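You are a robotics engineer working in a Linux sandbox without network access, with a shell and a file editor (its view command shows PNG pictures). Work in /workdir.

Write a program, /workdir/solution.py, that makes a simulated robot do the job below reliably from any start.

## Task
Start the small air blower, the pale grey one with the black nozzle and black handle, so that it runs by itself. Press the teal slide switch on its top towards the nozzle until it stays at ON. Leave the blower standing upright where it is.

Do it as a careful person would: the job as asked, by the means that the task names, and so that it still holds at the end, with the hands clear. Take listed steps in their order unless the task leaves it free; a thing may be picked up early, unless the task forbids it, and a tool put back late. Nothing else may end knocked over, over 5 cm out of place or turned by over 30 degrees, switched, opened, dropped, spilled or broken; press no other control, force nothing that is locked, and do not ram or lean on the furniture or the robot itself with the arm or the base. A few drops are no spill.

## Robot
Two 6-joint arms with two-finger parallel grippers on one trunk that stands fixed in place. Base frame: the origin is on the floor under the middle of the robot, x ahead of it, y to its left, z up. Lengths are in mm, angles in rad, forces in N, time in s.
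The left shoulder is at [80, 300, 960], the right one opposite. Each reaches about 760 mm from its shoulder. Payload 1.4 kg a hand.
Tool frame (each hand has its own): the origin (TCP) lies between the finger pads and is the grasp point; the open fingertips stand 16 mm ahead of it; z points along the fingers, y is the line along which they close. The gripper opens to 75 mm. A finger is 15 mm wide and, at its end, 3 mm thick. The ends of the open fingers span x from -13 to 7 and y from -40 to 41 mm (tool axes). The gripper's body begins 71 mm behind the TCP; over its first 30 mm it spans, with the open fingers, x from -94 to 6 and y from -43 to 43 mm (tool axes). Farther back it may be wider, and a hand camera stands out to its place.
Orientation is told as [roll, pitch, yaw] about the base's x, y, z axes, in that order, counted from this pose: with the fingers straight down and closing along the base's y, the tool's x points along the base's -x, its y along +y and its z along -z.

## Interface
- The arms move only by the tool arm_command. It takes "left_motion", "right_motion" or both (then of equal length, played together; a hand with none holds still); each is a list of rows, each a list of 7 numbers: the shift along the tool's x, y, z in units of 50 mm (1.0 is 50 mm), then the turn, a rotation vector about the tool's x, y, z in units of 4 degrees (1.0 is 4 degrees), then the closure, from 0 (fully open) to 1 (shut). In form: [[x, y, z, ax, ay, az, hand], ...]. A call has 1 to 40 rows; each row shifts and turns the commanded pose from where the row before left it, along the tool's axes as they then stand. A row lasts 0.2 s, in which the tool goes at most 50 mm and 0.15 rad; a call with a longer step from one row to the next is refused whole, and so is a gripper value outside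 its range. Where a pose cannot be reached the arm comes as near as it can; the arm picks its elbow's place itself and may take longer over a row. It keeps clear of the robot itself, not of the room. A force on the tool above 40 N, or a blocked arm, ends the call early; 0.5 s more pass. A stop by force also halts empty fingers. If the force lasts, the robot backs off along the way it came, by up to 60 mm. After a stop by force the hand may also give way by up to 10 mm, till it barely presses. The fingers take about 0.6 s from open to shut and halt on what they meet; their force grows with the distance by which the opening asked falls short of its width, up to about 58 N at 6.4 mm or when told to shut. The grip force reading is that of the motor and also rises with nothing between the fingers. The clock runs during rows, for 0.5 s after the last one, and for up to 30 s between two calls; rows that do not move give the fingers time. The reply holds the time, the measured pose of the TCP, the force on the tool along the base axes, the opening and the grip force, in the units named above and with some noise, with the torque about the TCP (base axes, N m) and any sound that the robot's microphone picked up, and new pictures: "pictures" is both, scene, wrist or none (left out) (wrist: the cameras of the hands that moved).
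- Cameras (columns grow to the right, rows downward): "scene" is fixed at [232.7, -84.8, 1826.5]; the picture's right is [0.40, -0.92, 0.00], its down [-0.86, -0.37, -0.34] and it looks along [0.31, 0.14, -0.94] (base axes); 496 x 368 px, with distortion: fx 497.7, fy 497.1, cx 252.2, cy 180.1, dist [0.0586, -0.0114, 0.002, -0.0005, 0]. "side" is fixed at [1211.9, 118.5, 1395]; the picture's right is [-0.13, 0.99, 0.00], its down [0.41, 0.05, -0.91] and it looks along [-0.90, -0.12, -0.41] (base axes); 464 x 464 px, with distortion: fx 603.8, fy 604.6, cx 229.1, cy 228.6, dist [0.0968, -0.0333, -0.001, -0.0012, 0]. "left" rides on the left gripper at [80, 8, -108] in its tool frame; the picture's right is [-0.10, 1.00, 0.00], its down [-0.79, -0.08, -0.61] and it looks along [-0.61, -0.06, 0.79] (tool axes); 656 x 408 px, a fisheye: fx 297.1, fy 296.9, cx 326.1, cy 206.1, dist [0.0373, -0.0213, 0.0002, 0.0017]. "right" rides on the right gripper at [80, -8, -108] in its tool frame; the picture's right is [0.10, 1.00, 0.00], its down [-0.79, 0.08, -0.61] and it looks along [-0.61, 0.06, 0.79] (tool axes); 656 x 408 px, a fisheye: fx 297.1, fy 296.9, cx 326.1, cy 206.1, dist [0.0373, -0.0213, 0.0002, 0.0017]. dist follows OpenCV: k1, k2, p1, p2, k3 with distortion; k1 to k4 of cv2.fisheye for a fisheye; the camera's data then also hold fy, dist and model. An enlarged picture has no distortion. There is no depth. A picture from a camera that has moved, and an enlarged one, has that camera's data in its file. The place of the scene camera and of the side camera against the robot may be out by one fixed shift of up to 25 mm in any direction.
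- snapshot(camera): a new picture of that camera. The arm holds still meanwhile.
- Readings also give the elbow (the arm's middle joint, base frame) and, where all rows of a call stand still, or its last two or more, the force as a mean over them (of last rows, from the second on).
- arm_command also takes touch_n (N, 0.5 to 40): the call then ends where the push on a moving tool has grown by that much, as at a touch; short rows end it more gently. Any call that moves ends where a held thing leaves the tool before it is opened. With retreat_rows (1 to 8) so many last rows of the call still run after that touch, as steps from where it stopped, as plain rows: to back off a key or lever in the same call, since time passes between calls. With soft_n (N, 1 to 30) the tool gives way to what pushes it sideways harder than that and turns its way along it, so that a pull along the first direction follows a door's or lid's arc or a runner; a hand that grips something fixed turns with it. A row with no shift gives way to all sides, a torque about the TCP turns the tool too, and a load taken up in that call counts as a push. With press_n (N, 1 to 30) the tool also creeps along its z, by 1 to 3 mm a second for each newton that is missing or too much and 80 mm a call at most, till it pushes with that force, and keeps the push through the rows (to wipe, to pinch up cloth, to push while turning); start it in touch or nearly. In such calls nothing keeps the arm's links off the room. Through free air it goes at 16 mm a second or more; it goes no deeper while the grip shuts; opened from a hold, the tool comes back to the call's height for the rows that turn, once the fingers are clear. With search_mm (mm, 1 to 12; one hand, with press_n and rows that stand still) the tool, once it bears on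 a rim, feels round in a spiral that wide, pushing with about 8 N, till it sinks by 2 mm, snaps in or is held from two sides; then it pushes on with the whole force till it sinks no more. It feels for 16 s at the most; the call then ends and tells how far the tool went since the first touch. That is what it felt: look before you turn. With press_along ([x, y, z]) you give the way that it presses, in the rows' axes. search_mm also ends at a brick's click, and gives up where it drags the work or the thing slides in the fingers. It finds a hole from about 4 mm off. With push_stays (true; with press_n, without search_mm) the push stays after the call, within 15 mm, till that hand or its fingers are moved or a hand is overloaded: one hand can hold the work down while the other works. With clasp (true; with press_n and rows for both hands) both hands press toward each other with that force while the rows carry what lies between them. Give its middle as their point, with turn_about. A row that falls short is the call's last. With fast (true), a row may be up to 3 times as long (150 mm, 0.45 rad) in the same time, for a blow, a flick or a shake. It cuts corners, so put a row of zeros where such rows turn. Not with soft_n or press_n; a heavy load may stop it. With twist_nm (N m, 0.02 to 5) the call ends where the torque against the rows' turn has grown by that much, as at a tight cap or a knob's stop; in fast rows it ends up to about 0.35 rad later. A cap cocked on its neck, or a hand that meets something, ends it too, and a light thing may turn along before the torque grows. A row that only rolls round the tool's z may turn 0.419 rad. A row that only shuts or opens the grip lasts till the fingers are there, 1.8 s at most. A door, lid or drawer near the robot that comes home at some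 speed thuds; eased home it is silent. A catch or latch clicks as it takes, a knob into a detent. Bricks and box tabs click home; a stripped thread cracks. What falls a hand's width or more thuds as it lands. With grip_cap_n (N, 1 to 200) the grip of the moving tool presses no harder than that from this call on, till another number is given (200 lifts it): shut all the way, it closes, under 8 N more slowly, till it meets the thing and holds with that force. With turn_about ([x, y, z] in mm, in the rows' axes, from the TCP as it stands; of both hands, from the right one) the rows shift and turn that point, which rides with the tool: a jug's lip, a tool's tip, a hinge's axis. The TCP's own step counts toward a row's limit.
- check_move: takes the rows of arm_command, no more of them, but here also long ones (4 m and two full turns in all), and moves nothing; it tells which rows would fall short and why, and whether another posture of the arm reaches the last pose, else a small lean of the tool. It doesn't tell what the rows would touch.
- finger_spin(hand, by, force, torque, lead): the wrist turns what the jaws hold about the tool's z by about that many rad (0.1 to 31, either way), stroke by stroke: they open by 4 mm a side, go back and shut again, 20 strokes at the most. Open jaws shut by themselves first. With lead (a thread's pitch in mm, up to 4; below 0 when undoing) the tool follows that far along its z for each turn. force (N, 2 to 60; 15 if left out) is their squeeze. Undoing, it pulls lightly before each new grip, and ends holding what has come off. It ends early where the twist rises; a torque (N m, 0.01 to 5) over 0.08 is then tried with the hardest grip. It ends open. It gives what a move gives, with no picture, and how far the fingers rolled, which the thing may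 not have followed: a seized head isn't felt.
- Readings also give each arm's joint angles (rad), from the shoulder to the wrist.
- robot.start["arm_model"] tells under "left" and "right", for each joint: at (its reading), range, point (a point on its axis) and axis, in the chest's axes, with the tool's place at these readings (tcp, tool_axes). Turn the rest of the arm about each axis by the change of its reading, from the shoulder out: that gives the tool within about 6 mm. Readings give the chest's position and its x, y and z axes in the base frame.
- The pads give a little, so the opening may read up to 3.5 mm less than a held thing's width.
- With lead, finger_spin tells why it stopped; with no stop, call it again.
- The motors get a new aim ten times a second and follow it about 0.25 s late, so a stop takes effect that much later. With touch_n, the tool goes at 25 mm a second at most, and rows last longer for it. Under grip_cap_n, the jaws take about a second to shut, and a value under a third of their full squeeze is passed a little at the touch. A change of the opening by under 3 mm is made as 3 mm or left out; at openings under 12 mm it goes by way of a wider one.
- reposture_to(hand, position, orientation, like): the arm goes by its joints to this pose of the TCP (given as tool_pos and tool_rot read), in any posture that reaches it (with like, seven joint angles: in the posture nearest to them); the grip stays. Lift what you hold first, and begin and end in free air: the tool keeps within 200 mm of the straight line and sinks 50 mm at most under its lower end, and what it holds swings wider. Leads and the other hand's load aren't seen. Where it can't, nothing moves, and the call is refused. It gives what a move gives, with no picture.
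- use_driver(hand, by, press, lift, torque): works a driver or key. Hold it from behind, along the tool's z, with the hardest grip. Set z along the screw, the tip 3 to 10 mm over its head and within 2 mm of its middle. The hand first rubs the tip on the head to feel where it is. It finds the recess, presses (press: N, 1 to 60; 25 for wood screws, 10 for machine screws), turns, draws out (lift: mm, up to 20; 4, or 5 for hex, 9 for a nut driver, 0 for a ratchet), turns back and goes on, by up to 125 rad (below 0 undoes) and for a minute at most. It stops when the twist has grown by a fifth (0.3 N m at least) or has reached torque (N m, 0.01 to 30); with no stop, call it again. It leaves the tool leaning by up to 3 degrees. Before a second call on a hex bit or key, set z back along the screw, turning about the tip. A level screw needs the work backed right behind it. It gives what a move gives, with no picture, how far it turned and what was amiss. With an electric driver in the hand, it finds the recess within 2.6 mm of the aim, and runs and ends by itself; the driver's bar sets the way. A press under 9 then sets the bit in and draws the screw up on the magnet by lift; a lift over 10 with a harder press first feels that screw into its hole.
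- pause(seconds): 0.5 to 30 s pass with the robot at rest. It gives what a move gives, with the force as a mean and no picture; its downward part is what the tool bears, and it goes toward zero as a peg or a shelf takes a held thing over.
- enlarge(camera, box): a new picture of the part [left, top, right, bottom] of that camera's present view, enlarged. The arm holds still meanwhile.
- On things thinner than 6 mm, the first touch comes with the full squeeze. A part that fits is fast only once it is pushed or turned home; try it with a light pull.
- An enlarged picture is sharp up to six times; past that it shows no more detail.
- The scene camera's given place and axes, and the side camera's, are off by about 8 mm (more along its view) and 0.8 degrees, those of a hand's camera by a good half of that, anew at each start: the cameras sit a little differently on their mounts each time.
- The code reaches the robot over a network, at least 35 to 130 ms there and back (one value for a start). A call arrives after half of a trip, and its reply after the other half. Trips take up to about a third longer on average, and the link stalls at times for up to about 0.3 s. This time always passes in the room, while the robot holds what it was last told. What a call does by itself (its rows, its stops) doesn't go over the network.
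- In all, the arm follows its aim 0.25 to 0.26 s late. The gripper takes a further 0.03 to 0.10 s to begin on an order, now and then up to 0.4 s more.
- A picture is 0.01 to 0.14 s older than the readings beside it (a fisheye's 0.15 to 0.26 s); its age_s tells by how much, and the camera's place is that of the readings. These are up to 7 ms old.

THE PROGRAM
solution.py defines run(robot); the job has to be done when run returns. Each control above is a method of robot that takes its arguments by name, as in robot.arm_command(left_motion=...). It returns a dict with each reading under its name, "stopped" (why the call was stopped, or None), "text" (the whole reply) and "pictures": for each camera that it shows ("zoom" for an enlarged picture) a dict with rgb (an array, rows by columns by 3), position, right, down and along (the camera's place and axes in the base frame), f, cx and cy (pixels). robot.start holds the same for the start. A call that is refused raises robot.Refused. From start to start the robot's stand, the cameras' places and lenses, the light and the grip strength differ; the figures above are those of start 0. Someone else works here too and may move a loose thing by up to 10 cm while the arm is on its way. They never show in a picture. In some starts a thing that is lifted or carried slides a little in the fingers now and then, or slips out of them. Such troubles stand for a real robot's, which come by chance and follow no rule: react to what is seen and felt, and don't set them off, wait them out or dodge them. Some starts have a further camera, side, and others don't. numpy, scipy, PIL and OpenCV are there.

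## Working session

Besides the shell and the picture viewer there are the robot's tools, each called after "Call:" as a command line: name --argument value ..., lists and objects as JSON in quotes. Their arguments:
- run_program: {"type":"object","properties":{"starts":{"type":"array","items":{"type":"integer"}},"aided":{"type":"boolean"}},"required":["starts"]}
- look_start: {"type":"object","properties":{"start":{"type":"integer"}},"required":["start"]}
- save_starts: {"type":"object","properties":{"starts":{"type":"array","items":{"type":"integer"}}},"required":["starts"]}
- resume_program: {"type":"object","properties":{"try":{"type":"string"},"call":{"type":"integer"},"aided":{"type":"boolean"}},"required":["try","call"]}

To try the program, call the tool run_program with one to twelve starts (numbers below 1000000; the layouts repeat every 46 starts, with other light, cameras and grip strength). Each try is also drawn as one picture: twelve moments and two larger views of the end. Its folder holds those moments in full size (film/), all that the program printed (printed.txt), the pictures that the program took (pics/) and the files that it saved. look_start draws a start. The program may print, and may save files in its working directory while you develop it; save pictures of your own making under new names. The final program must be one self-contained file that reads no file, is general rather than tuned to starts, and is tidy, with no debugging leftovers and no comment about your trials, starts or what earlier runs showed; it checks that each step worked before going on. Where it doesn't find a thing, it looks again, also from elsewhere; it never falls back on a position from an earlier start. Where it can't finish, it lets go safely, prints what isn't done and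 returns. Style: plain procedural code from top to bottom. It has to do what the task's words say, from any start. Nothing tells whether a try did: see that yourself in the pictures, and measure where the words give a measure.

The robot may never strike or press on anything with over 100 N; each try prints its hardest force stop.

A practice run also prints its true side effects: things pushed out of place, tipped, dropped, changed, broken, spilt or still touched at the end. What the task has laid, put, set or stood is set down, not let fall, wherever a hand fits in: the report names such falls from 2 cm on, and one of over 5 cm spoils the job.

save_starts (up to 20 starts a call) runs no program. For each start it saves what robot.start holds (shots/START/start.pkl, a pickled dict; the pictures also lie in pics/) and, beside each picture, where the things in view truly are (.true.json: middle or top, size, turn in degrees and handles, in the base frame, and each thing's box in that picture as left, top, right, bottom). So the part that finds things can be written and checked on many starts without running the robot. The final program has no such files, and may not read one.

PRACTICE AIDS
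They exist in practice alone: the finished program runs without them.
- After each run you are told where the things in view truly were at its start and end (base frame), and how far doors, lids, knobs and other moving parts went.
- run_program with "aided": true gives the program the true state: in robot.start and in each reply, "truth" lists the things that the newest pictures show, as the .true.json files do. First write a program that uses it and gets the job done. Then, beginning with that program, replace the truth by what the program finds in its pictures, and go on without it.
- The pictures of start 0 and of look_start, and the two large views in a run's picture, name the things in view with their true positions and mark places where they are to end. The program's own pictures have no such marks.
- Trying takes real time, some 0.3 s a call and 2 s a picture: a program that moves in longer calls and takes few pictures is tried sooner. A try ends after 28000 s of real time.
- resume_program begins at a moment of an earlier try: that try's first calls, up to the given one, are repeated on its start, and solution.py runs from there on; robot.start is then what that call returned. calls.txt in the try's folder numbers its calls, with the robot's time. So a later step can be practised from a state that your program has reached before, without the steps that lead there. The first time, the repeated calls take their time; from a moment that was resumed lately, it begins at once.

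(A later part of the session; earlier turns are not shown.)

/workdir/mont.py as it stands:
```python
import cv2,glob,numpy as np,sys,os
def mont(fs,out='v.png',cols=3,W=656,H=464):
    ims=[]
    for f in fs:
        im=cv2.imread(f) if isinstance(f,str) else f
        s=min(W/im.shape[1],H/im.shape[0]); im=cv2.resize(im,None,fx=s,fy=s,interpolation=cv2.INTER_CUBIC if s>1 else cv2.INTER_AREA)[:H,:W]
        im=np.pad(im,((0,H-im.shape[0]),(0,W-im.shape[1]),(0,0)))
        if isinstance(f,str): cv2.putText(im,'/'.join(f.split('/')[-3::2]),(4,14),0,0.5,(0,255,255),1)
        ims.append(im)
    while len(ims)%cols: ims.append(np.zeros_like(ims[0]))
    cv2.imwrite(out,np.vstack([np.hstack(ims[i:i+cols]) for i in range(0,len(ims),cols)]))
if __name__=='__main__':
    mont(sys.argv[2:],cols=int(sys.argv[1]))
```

View /workdir/v.png

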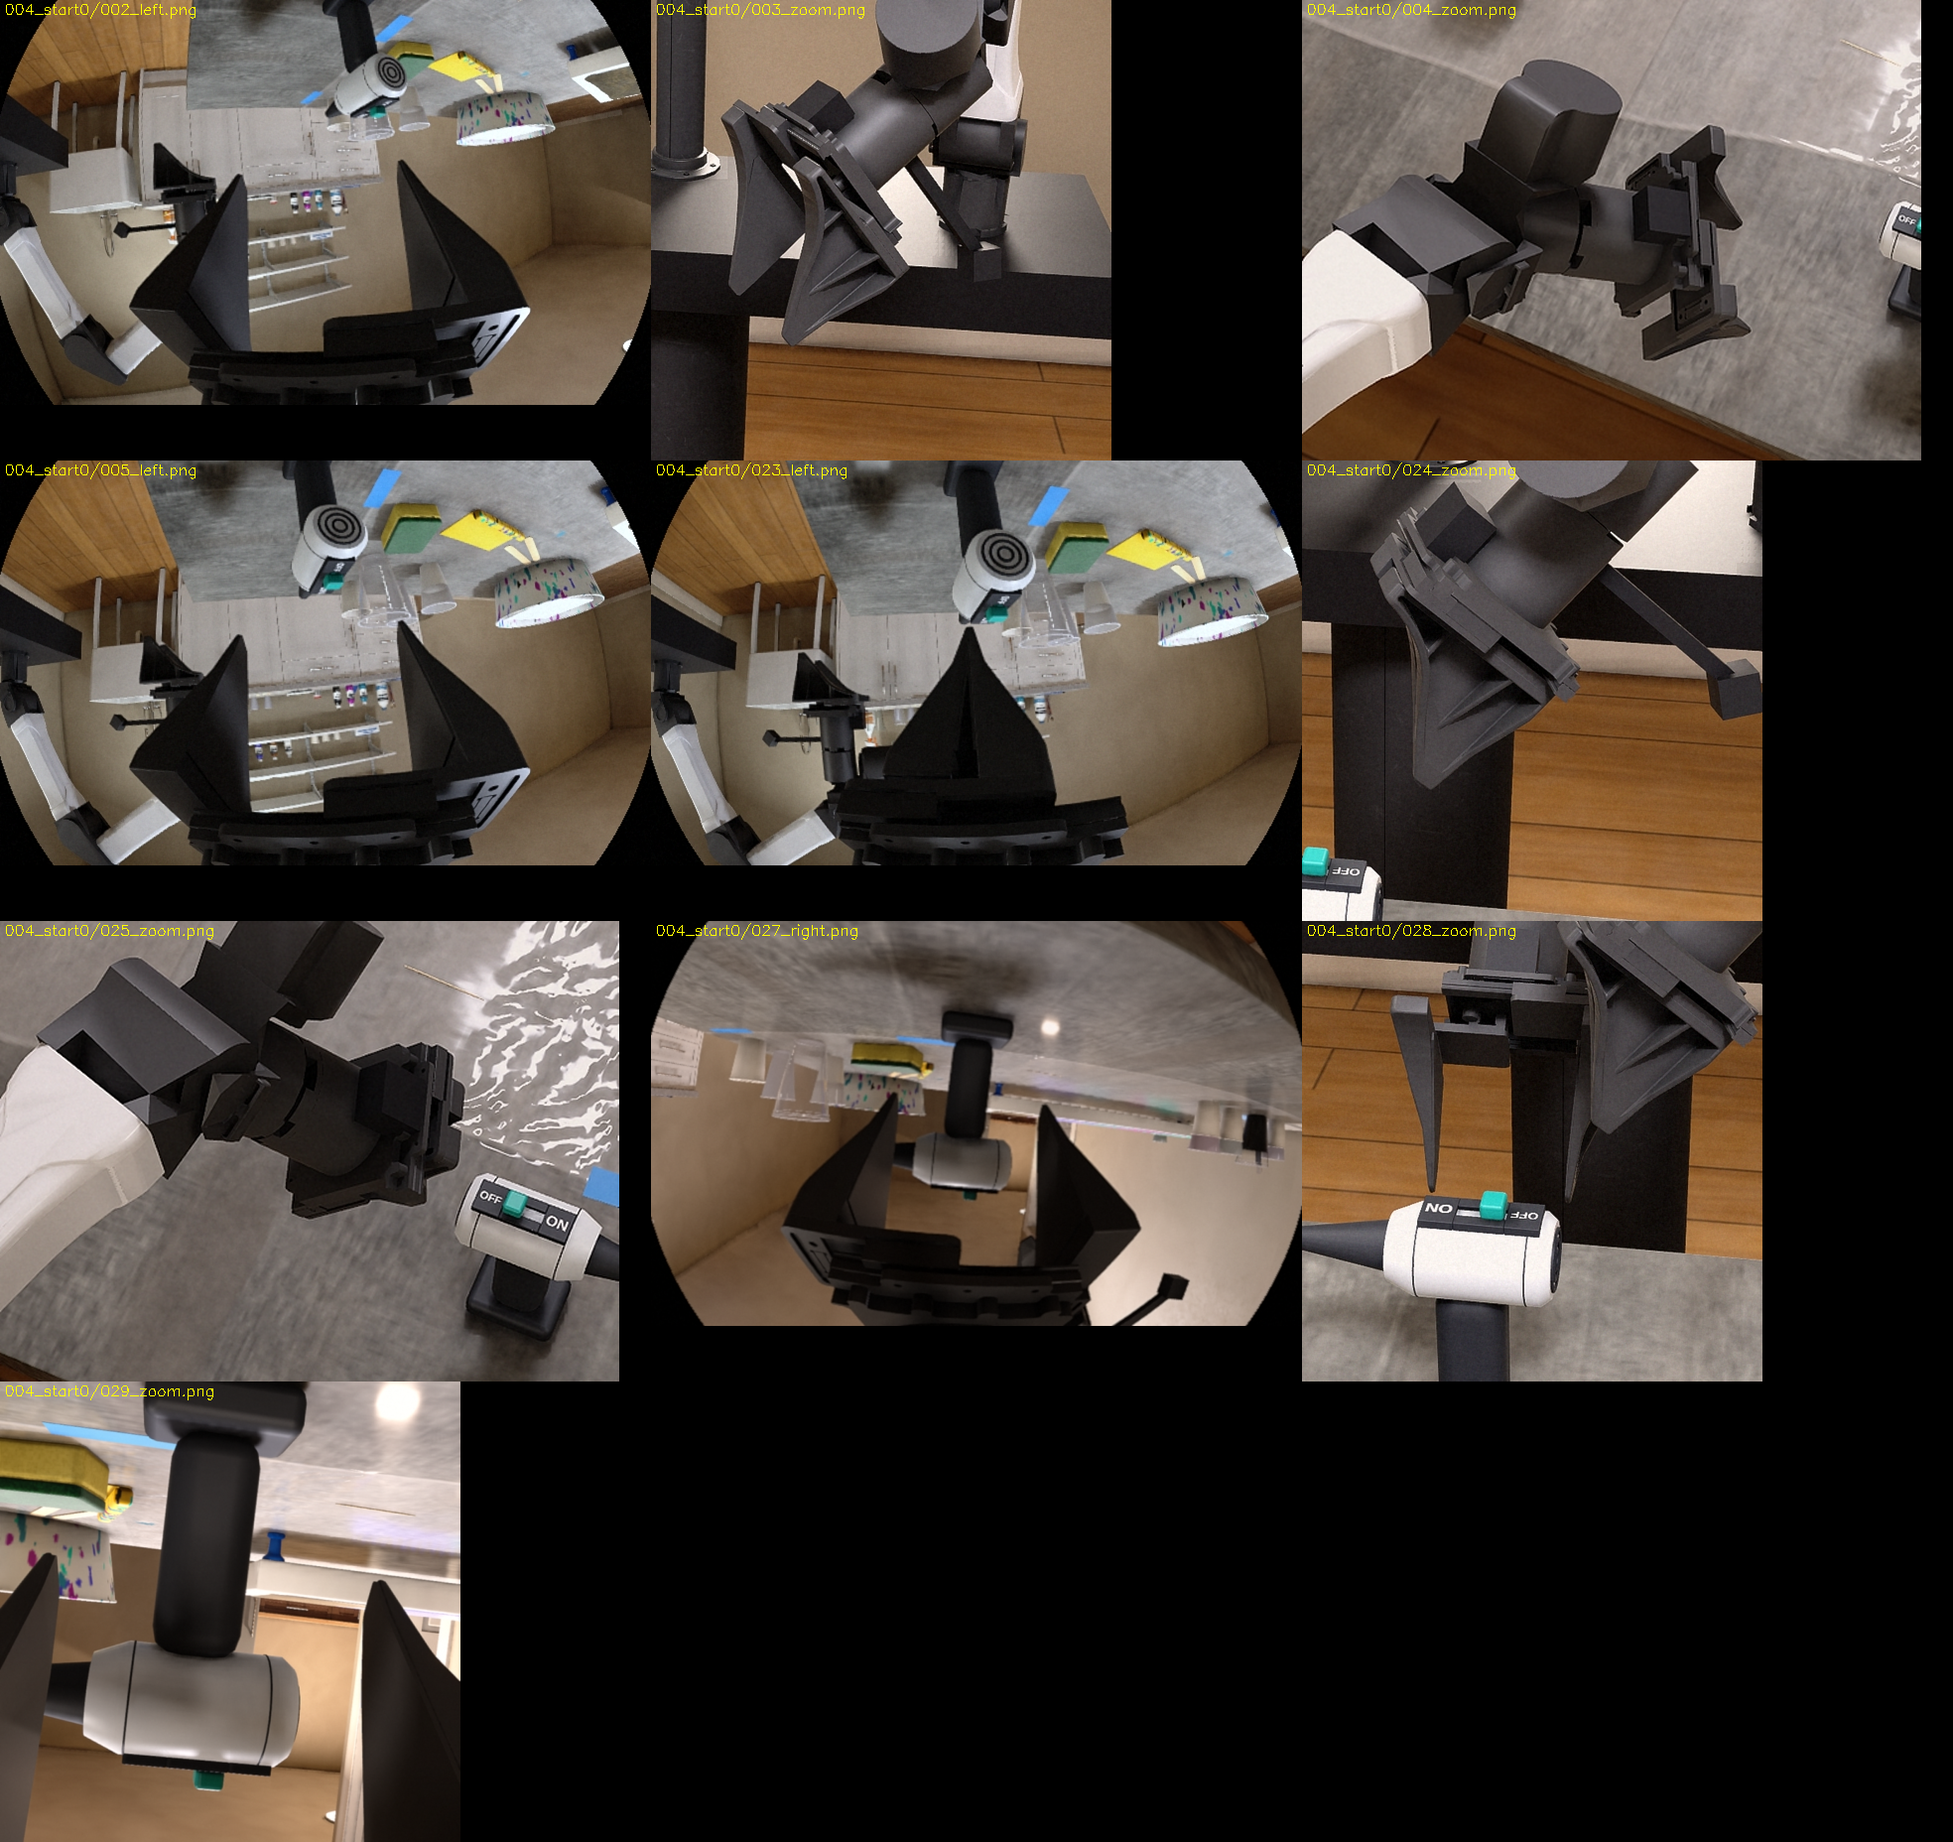

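```bash
cd /workdir; cat > t1.py <<'E'
import pickle,numpy as np,cv2
from scipy.spatial.transform import Rotation as Ro
from mont import mont
np.set_printoptions(precision=3,suppress=True,linewidth=170)
R0=np.diag([-1.,1,-1])
ims=[]
for s in range(36):
    d=pickle.load(open(f'shots/{s}/start.pkl','rb'))
    for h in ('left','right'):
        p=np.array(d[h+'_tool_pos']); R=Ro.from_euler('xyz',d[h+'_tool_rot']).as_matrix()@R0
        c=d['pictures'][h]
        if h=='left' or s<3: print(s,h,R.T@(c['position']-p),R.T@c['along'],R.T@c['right'],c['f'],c['cx'],c['cy'],c['dist'],c['rgb'].shape)
        if s<6: ims.append(c['rgb'][:,:,::-1].copy())
mont(ims,cols=3,H=408)
E
python3 t1.py
```

```text
0 left [  80.343    7.36  -108.393] [-0.609 -0.058  0.791] [-0.097  0.995 -0.002] 297.1 326.1 206.1 [ 0.037 -0.021  0.     0.002] (408, 656, 3)
0 right [  79.547   -7.818 -107.301] [-0.61   0.059  0.79 ] [0.098 0.995 0.001] 297.1 326.1 206.1 [ 0.037 -0.021  0.     0.002] (408, 656, 3)
1 left [  79.338    7.642 -107.938] [-0.609 -0.059  0.791] [-0.097  0.995 -0.001] 297.1 326.1 206.1 [ 0.037 -0.021  0.     0.002] (408, 656, 3)
1 right [  80.3     -8.053 -107.546] [-0.609  0.06   0.791] [0.098 0.995 0.   ] 297.1 326.1 206.1 [ 0.037 -0.021  0.     0.002] (408, 656, 3)
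2 left [  80.366    8.005 -108.077] [-0.608 -0.059  0.792] [-0.097  0.995 -0.001] 297.1 326.1 206.1 [ 0.037 -0.021  0.     0.002] (408, 656, 3)
2 right [  79.238   -7.85  -107.165] [-0.609  0.06   0.791] [0.098 0.995 0.   ] 297.1 326.1 206.1 [ 0.037 -0.021  0.     0.002] (408, 656, 3)
3 left [  79.537    8.296 -107.983] [-0.608 -0.059  0.792] [-0.098  0.995 -0.001] 297.1 326.1 206.1 [ 0.037 -0.021  0.     0.002] (408, 656, 3)
4 left [  79.561    8.556 -108.042] [-0.61  -0.059  0.79 ] [-0.098  0.995 -0.001] 297.1 326.1 206.1 [ 0.037 -0.021  0.     0.002] (408, 656, 3)
5 left [  80.158    7.801 -108.416] [-0.61 -0.06  0.79] [-0.098  0.995  0.   ] 297.1 326.1 206.1 [ 0.037 -0.021  0.     0.002] (408, 656, 3)
6 left [  79.54    7.4  -108.13] [-0.611 -0.059  0.789] [-0.096  0.995 -0.   ] 297.1 326.1 206.1 [ 0.037 -0.021  0.     0.002] (408, 656, 3)
7 left [  80.084    7.126 -108.059] [-0.61  -0.061  0.79 ] [-0.099  0.995 -0.   ] 297.1 326.1 206.1 [ 0.037 -0.021  0.     0.002] (408, 656, 3)
8 left [  78.876    7.259 -108.175] [-0.609 -0.06   0.791] [-0.098  0.995  0.001] 297.1 326.1 206.1 [ 0.037 -0.021  0.     0.002] (408, 656, 3)
9 left [  79.805    6.641 -108.218] [-0.61  -0.059  0.79 ] [-0.098  0.995 -0.001] 297.1 326.1 206.1 [ 0.037 -0.021  0.     0.002] (408, 656, 3)
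10 left [  80.439    8.354 -108.044] [-0.609 -0.061  0.79 ] [-0.098  0.995  0.001] 297.1 326.1 206.1 [ 0.037 -0.021  0.     0.002] (408, 656, 3)
11 left [  78.943    7.463 -108.172] [-0.609 -0.06   0.791] [-0.098  0.995  0.   ] 297.1 326.1 206.1 [ 0.037 -0.021  0.     0.002] (408, 656, 3)
12 left [  78.783    7.962 -108.204] [-0.608 -0.06   0.791] [-0.097  0.995  0.001] 297.1 326.1 206.1 [ 0.037 -0.021  0.     0.002] (408, 656, 3)
13 left [  80.449    7.902 -108.137] [-0.609 -0.059  0.791] [-0.097  0.995  0.   ] 297.1 326.1 206.1 [ 0.037 -0.021  0.     0.002] (408, 656, 3)
14 left [  80.535    8.145 -107.885] [-0.609 -0.061  0.791] [-0.099  0.995  0.001] 297.1 326.1 206.1 [ 0.037 -0.021  0.     0.002] (408, 656, 3)
15 left [  79.237    7.746 -108.363] [-0.609 -0.06   0.791] [-0.099  0.995 -0.   ] 297.1 326.1 206.1 [ 0.037 -0.021  0.     0.002] (408, 656, 3)
16 left [  79.956    8.497 -108.043] [-0.609 -0.061  0.791] [-0.099  0.995  0.   ] 297.1 326.1 206.1 [ 0.037 -0.021  0.     0.002] (408, 656, 3)
17 left [  80.362    7.521 -107.816] [-0.61  -0.059  0.791] [-0.096  0.995  0.   ] 297.1 326.1 206.1 [ 0.037 -0.021  0.     0.002] (408, 656, 3)
18 left [  80.3      8.443 -108.162] [-0.61 -0.06  0.79] [-0.098  0.995 -0.   ] 297.1 326.1 206.1 [ 0.037 -0.021  0.     0.002] (408, 656, 3)
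19 left [  80.118    8.591 -107.844] [-0.609 -0.06   0.79 ] [-0.099  0.995 -0.   ] 297.1 326.1 206.1 [ 0.037 -0.021  0.     0.002] (408, 656, 3)
20 left [  79.3      7.3   -108.197] [-0.61 -0.06  0.79] [-0.098  0.995  0.   ] 297.1 326.1 206.1 [ 0.037 -0.021  0.     0.002] (408, 656, 3)
21 left [  79.456    7.345 -108.224] [-0.609 -0.06   0.791] [-0.1    0.995 -0.001] 297.1 326.1 206.1 [ 0.037 -0.021  0.     0.002] (408, 656, 3)
22 left [  79.211    7.891 -108.051] [-0.608 -0.061  0.791] [-0.098  0.995  0.001] 297.1 326.1 206.1 [ 0.037 -0.021  0.     0.002] (408, 656, 3)
23 left [  79.168    7.179 -108.234] [-0.611 -0.059  0.79 ] [-0.097  0.995 -0.001] 297.1 326.1 206.1 [ 0.037 -0.021  0.     0.002] (408, 656, 3)
24 left [  80.433    7.528 -107.973] [-0.609 -0.061  0.791] [-0.098  0.995  0.001] 297.1 326.1 206.1 [ 0.037 -0.021  0.     0.002] (408, 656, 3)
25 left [  80.049    8.719 -108.366] [-0.608 -0.061  0.792] [-0.098  0.995  0.001] 297.1 326.1 206.1 [ 0.037 -0.021  0.     0.002] (408, 656, 3)
26 left [  79.413    8.037 -108.212] [-0.609 -0.059  0.791] [-0.098  0.995 -0.001] 297.1 326.1 206.1 [ 0.037 -0.021  0.     0.002] (408, 656, 3)
27 left [  80.257    8.451 -108.085] [-0.61  -0.059  0.79 ] [-0.098  0.995 -0.001] 297.1 326.1 206.1 [ 0.037 -0.021  0.     0.002] (408, 656, 3)
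28 left [  79.542    7.738 -107.988] [-0.608 -0.061  0.792] [-0.099  0.995  0.001] 297.1 326.1 206.1 [ 0.037 -0.021  0.     0.002] (408, 656, 3)
29 left [  79.7      8.704 -108.227] [-0.608 -0.06   0.792] [-0.099  0.995 -0.001] 297.1 326.1 206.1 [ 0.037 -0.021  0.     0.002] (408, 656, 3)
30 left [  79.27     8.144 -108.146] [-0.609 -0.059  0.791] [-0.096  0.995 -0.   ] 297.1 326.1 206.1 [ 0.037 -0.021  0.     0.002] (408, 656, 3)
31 left [  80.146    7.936 -108.183] [-0.609 -0.059  0.791] [-0.098  0.995 -0.002] 297.1 326.1 206.1 [ 0.037 -0.021  0.     0.002] (408, 656, 3)
32 left [  79.414    7.907 -108.24 ] [-0.609 -0.061  0.791] [-0.097  0.995  0.002] 297.1 326.1 206.1 [ 0.037 -0.021  0.     0.002] (408, 656, 3)
33 left [  79.456    6.986 -108.252] [-0.609 -0.059  0.791] [-0.098  0.995 -0.001] 297.1 326.1 206.1 [ 0.037 -0.021  0.     0.002] (408, 656, 3)
34 left [  79.692    7.653 -107.828] [-0.61  -0.061  0.79 ] [-0.098  0.995  0.001] 297.1 326.1 206.1 [ 0.037 -0.021  0.     0.002] (408, 656, 3)
35 left [  79.96     8.835 -108.001] [-0.61  -0.058  0.79 ] [-0.096  0.995 -0.001] 297.1 326.1 206.1 [ 0.037 -0.021  0.     0.002] (408, 656, 3)
```

View /workdir/v.png

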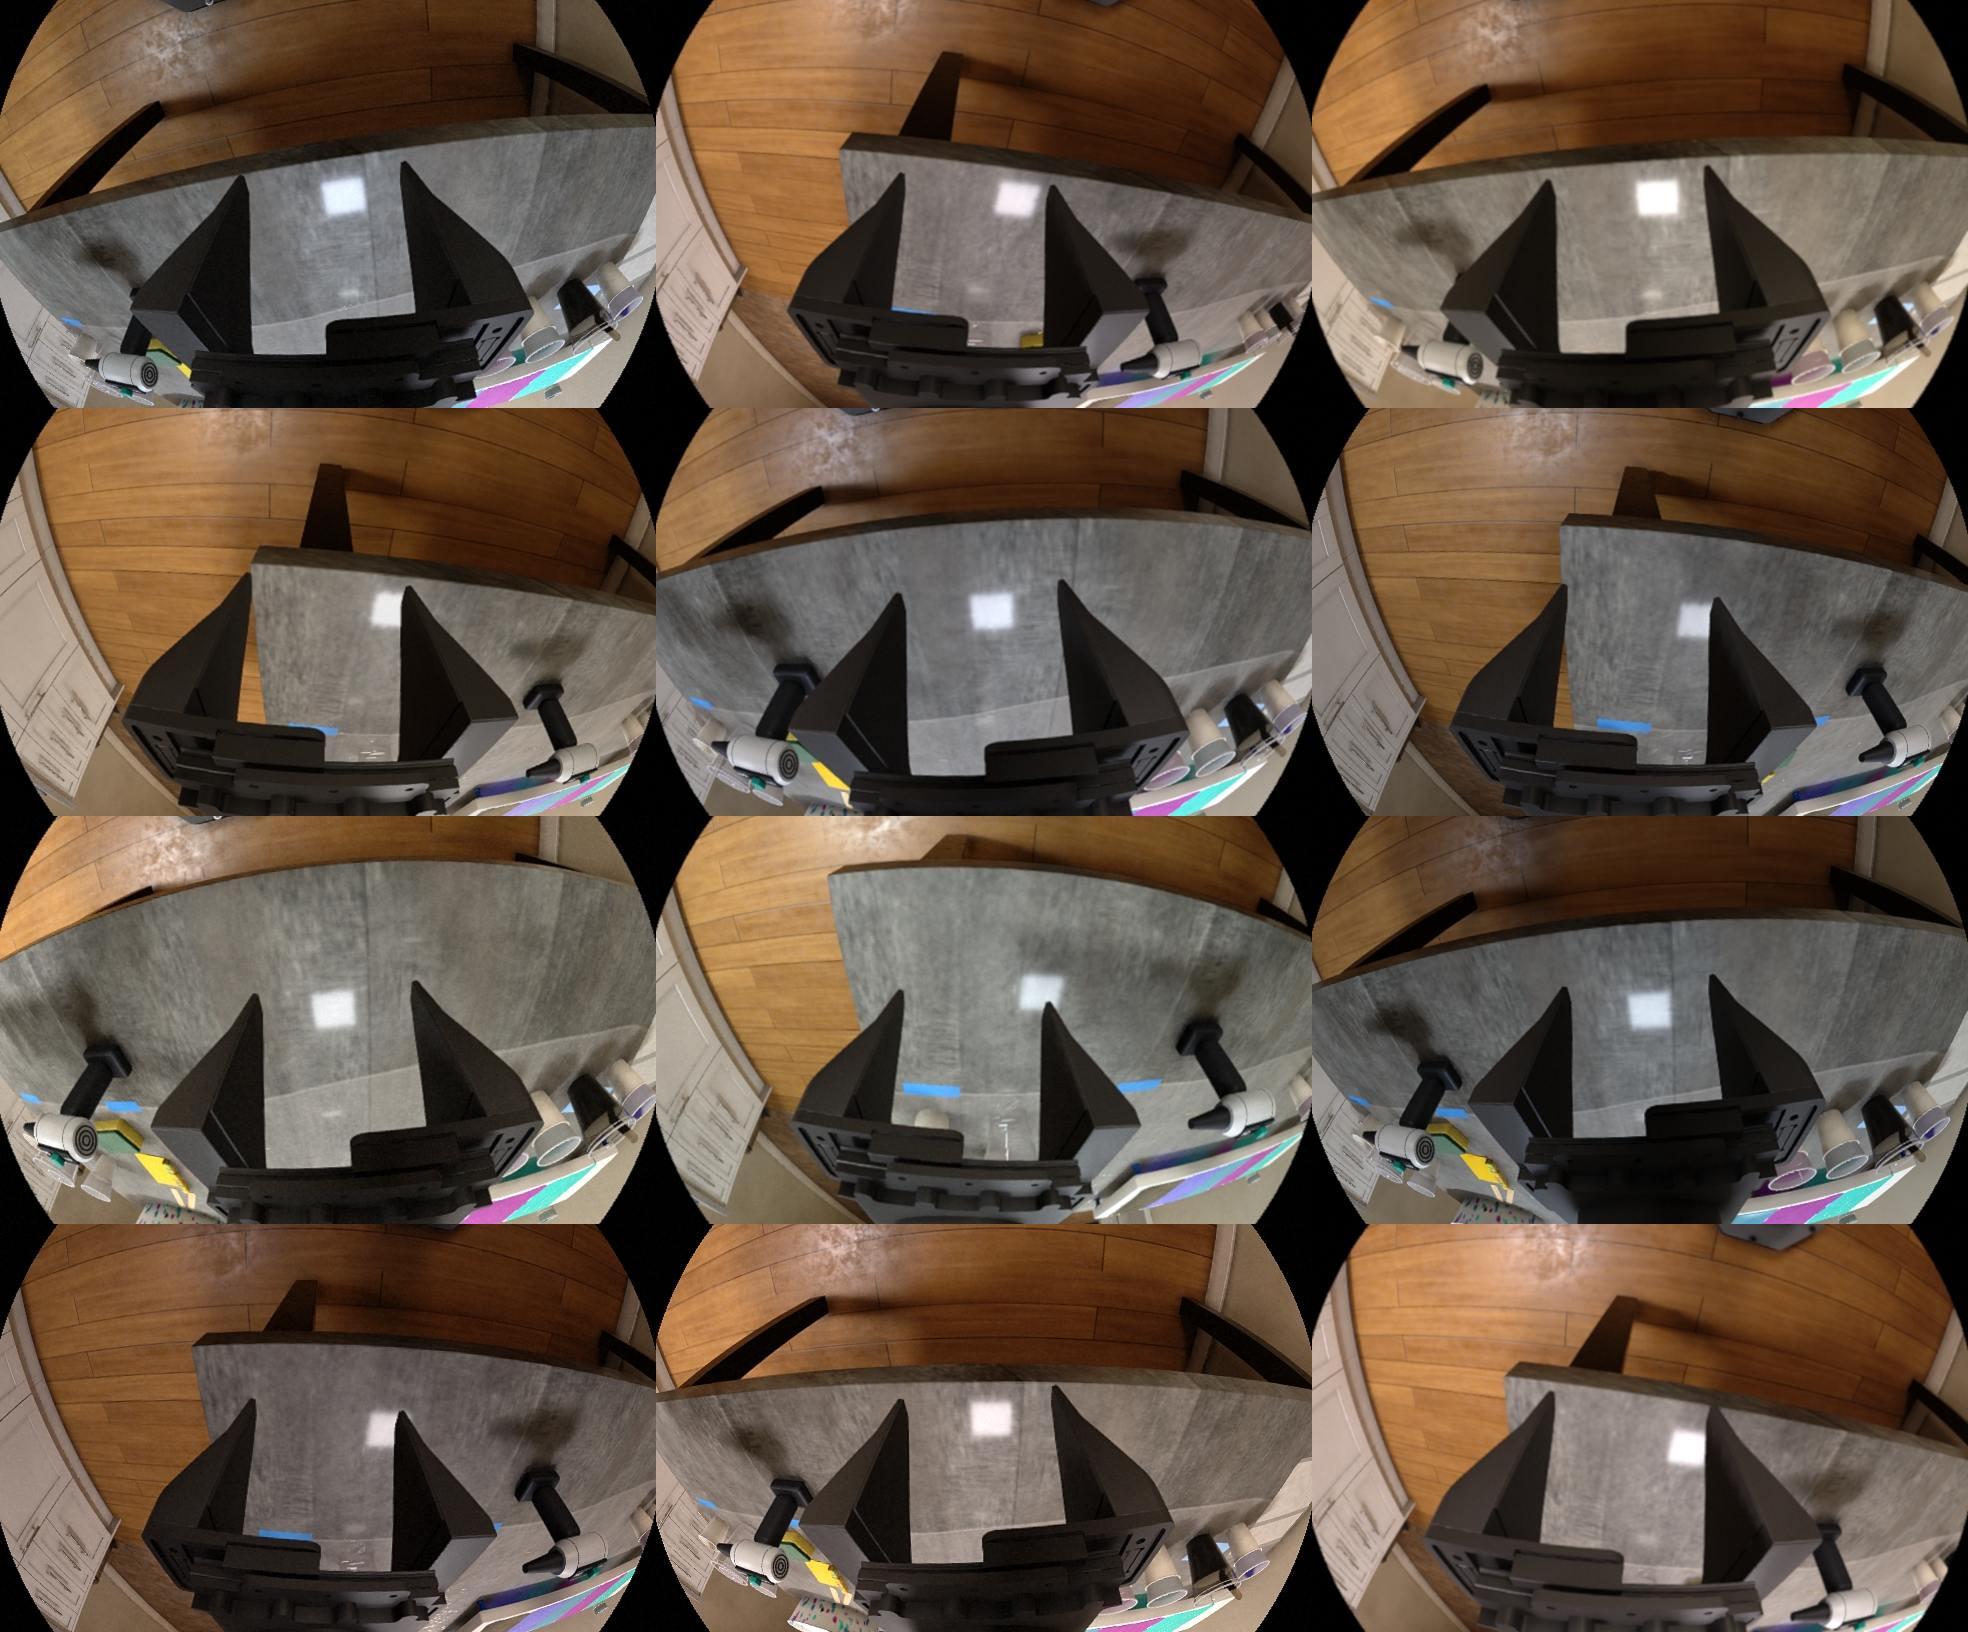

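```bash
cd /workdir; cat > head.py <<'E'
import numpy as np, cv2, pickle
from scipy.spatial.transform import Rotation as Ro
R0=np.diag([-1.,1,-1])
def rd(r,h): return np.array(r[h+'_tool_pos']), Ro.from_euler('xyz',r[h+'_tool_rot']).as_matrix()@R0
def pose(head,tilt,roll=0):
    return (Ro.from_euler('z',head,degrees=True)*Ro.from_euler('y',-tilt,degrees=True)).as_matrix()@R0@Ro.from_euler('z',roll,degrees=True).as_matrix()
def inplane(head,tilt,away):
    z=pose(head,tilt)[:,2]; x=np.array(away,float); x-=z*(x@z); x/=np.linalg.norm(x)
    return np.column_stack([x,np.cross(z,x),z])
def rows(p0,Ra,p1,Rb,g,step=30,turn=0.1):
    w=Ro.from_matrix(Ra.T@Rb).as_rotvec()
    n=int(max(1,np.ceil(np.linalg.norm(p1-p0)/step),np.ceil(np.linalg.norm(w)/turn)))
    out=[]
    for i in range(n):
        R=Ra@Ro.from_rotvec(w*i/n).as_matrix()
        out.append([*(R.T@(p1-p0)/n/50),*(np.degrees(w/n)/4),g])
    return [[float(v) for v in r] for r in out]
def proj(c,P):
    d=np.array(P)-c['position']; x,y,z=d@c['right'],d@c['down'],d@c['along']
    if c.get('model')=='fisheye':
        r=np.hypot(x,y); t=np.arctan2(r,z); return c['cx']+c['f']*t*x/r,c['cy']+c['f']*t*y/r
    return c['cx']+c['f']*x/z, c['cy']+c['f']*y/z
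np.set_printoptions(precision=2,suppress=True,linewidth=150)
E
cat head.py > solution.py; cat >> solution.py <<'E'
def run(robot):
    s=robot.start
    cmd={h:rd(s,h) for h in ('left','right')}
    log=[]
    K=np.array([t for t in s['truth'] if t['name']=='blower switch'][0]['centre'])
    def go(h,p,R,g=0,pics='none',**k):
        p=np.array(p,float)
        r=robot.arm_command(**{h+'_motion':rows(*cmd[h],p,R,g)+[[0,0,0,0,0,0,g]]*2},pictures=pics,**k)
        cmd[h]=(p,R)
        a,b=rd(r,h)
        print(h,'t',r['t'],'err',a-p,np.degrees(Ro.from_matrix(b@R.T).as_rotvec()),'F',r[h+'_force'],r['stopped'],r[h+'_joint angles'])
        if pics!='none': log.append(dict(r))
        return r
    def zoom(cam,P,w,r=s):
        u,v=proj(r['pictures'][cam],P)
        H,W=r['pictures'][cam]['rgb'].shape[:2]
        z=robot.enlarge(camera=cam,box=[int(max(0,u-w)),int(max(0,v-w)),int(min(W,u+w)),int(min(H,v+w))])
        log.append(dict(z,cam=cam))
    zoom('scene',K+[0,-30,-60],45); zoom('side',K+[0,-30,-60],70)
    for h in ('left','right'):
        for g in (0,0.5,1):
            r=go(h,*cmd[h],g,'wrist')
            log.append(dict(robot.enlarge(camera=h,box=[216,130,436,270]),cam=h,rd=r))
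    # finger profile toward side camera
    go('left',[470,230,1030],pose(-45,35),0)
    r=go('left',[500,150,1030],pose(-80,55),1,'wrist'); zoom('side',[500,190,1070],70); zoom('side',[500,150,1030],38)
    r=go('left',K+[-40,60,40],pose(-45,50),1,'wrist'); zoom('left',K+[0,-20,-50],100,r)
    r=go('left',K+[-15,35,30],pose(-45,55),1,'wrist'); zoom('left',K+[0,-10,-30],90,r)
    r=go('left',K+[-15,35,30],inplane(-45,60,[0,1,0]),1,'wrist'); zoom('left',K+[0,-10,-30],90,r)
    r=go('left',K+[-80,-20,20],pose(0,45),0,'wrist'); zoom('left',K+[0,-30,-70],130,r)
    go('left',[450,230,1000],pose(-20,45),0)
    go('right',[450,-250,950],pose(20,45),0)
    Rh=inplane(50,65,[0,-1,0])
    r=go('right',K+[-60,-140,10],Rh,0,'wrist'); zoom('right',K+[0,-40,-60],110,r)
    r=go('right',K+[-35,-95,-5],Rh,0,'both'); zoom('right',K+[0,-40,-50],110,r); zoom('side',K+[-30,-80,0],100)
    r=go('right',K+[-140,-30,-50],pose(0,55),0,'wrist'); zoom('right',K+[0,-30,-80],110,r)
    pickle.dump(log,open('log.pkl','wb'))
E
```

```text
(no output)
```

Call:
run_program --starts '[3]' --aided true

```text
start 3: the program ran to its end; ended at 44 s after 35 calls; force stops 0; side effects: none; picture: runs/005_start3/film.png
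truly, at the start (base frame, mm): blower switch middle [520.0, 12.0, 918.0], slid to 0.0 (shut 0.0, open 12.0); large clear cup middle [695.0, -240.0, 819.0], turned -90.0 degrees; paper cup middle [695.0, -355.0, 794.0], turned -90.0 degrees; air blower middle [520.0, -23.0, 837.0], turned -90.0 degrees; magenta paint cup middle [680.0, 496.0, 813.0], turned -90.0 degrees; paper cup middle [680.0, 496.0, 794.0], turned -90.0 degrees; sponge middle [695.0, -110.0, 776.0]; plastic cup middle [800.0, -350.0, 807.0], turned -90.0 degrees; teal paint cup middle [684.0, 595.0, 813.0], turned -90.0 degrees; paper cup middle [684.0, 596.0, 794.0], turned -90.0 degrees; white paint cup middle [830.0, -250.0, 807.0], turned -90.0 degrees
truly, at the end (base frame, mm): blower switch middle [520.0, 12.0, 918.0], slid to 0.0 (shut 0.0, open 12.0); air blower middle [520.0, -23.0, 837.0], turned -90.0 degrees; sponge middle [695.0, -110.0, 776.0]; toothpick middle [729.0, 141.0, 761.0], turned -94.0 degrees; large clear cup middle [695.0, -240.0, 819.0], turned -90.0 degrees; magenta paint cup middle [680.0, 496.0, 813.0], turned -90.0 degrees; paper cup middle [680.0, 496.0, 794.0], turned -90.0 degrees
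truly, parts that move: blower switch slides from 0 (shut) to 12 (open) mm: 0 at the start, 0 to 0 on the way, 0 at the end
left t 1.6 err [ 0.  -0.2  0. ] [0. 0. 0.] F [0.7, 0.1, 0.9] None [0.005, 0.464, 0.0, 1.625, 1.047, 1.573, -0.003]
left t 3.1 err [ 0.  -0.4  0. ] [ 0.    0.   -0.06] F [0.2, -0.7, 0.3] None [0.005, 0.464, 0.0, 1.625, 1.047, 1.573, -0.003]
left t 4.7 err [ 0.  -0.5  0. ] [ 0.    0.   -0.06] F [-0.1, 0.3, 0.1] None [0.007, 0.464, 0.0, 1.625, 1.047, 1.573, -0.003]
right t 6.0 err [0.  0.1 0. ] [0. 0. 0.] F [1.4, -1.4, 0.8] None [0.003, 0.464, 0.0, 1.628, 1.047, 1.576, -0.005]
right t 7.6 err [0.  0.2 0. ] [0. 0. 0.] F [0.0, 1.2, -0.2] None [0.005, 0.464, 0.0, 1.628, 1.047, 1.576, -0.005]
right t 9.3 err [0.  0.3 0. ] [0. 0. 0.] F [-0.7, 0.0, 0.2] None [0.005, 0.464, 0.0, 1.628, 1.047, 1.576, -0.005]
left t 12.5 err [-0.5  2.6 -5.4] [0.39 0.73 0.55] F [3.9, -0.5, -0.1] None [0.073, 0.257, 0.0, 1.407, 1.004, 1.196, -0.611]
left t 15.1 err [0.4 2.1 2.1] [ 0.19 -0.43  0.56] F [-5.3, -0.1, -1.8] None [0.094, 0.49, 0.0, 1.162, 1.11, 0.668, -1.112]
left t 17.7 err [ 0.4  0.6 -2.6] [ 0.22  0.48 -0.43] F [4.0, -1.5, 0.7] None [0.421, 0.262, 0.0, 1.822, 0.229, 1.29, -0.246]
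left t 19.3 err [-2.8  2.5  0.3] [0.36 0.04 0.01] F [-3.7, 1.7, -0.1] None [0.443, 0.332, 0.0, 1.822, 0.061, 1.297, -0.206]
left t 22.8 err [ 0.9  0.5 -6.5] [0.24 1.   0.28] F [4.2, -3.1, 0.3] None [0.522, 0.29, 0.0, 2.061, -0.225, 1.344, -1.236]
left t 27.5 err [0.3 1.  3.6] [-0.28 -0.26 -0.11] F [-3.4, 4.0, -1.8] None [0.806, 0.445, 0.0, 1.559, 0.525, 2.107, 0.635]
left t 30.5 err [ 0.2  0.  -5.1] [0.26 0.97 0.32] F [-0.2, -0.6, -2.5] None [0.133, -0.03, 0.0, 1.939, 0.475, 1.424, -0.152]
right t 33.3 err [-0.4 -3.1 -1. ] [-0.32  0.4  -0.85] F [3.7, -1.1, 1.2] None [0.063, -0.012, 0.0, 2.11, 0.284, 1.382, -0.197]
right t 37.3 err [ 2.2 -1.9  3.6] [-0.06 -0.2  -0.56] F [-0.1, -0.4, 1.6] None [0.304, 0.077, 0.0, 2.466, -0.473, 1.07, -1.365]
right t 38.9 err [-1.2 -1.3 -1. ] [-0.31  0.13  0.26] F [-4.1, -2.1, 1.5] None [0.41, 0.258, 0.0, 2.346, -0.546, 1.154, -1.318]
right t 43.7 err [ 0.9 -1.9  1.5] [-0.13 -0.18 -0.13] F [-1.0, -2.6, 0.3] None [0.929, 0.316, 0.0, 2.152, -0.037, 2.29, 0.653]
```

```bash
cd /workdir; ls runs/005_start3/ runs/005_start3/pics | grep -v json | tr '\n' ' '; python3 mont.py 4 $(ls runs/005_start3/pics/*zoom.png)
```

```text
runs/005_start3/: calls.txt film film.png log.pkl pics printed.txt solution.py  runs/005_start3/pics: 000_left.png 000_right.png 000_scene.png 000_side.png 001_zoom.png 002_zoom.png 003_left.png 004_zoom.png 005_left.png 006_zoom.png 007_left.png 008_zoom.png 009_right.png 011_zoom.png 012_right.png 013_zoom.png 014_right.png 015_zoom.png 018_left.png 019_zoom.png 020_zoom.png 021_left.png 023_zoom.png 024_left.png 025_zoom.png 026_left.png 028_zoom.png 029_left.png 030_zoom.png 034_right.png 036_zoom.png 037_right.png 037_scene.png 038_zoom.png 039_zoom.png 040_right.png 041_zoom.png 
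```

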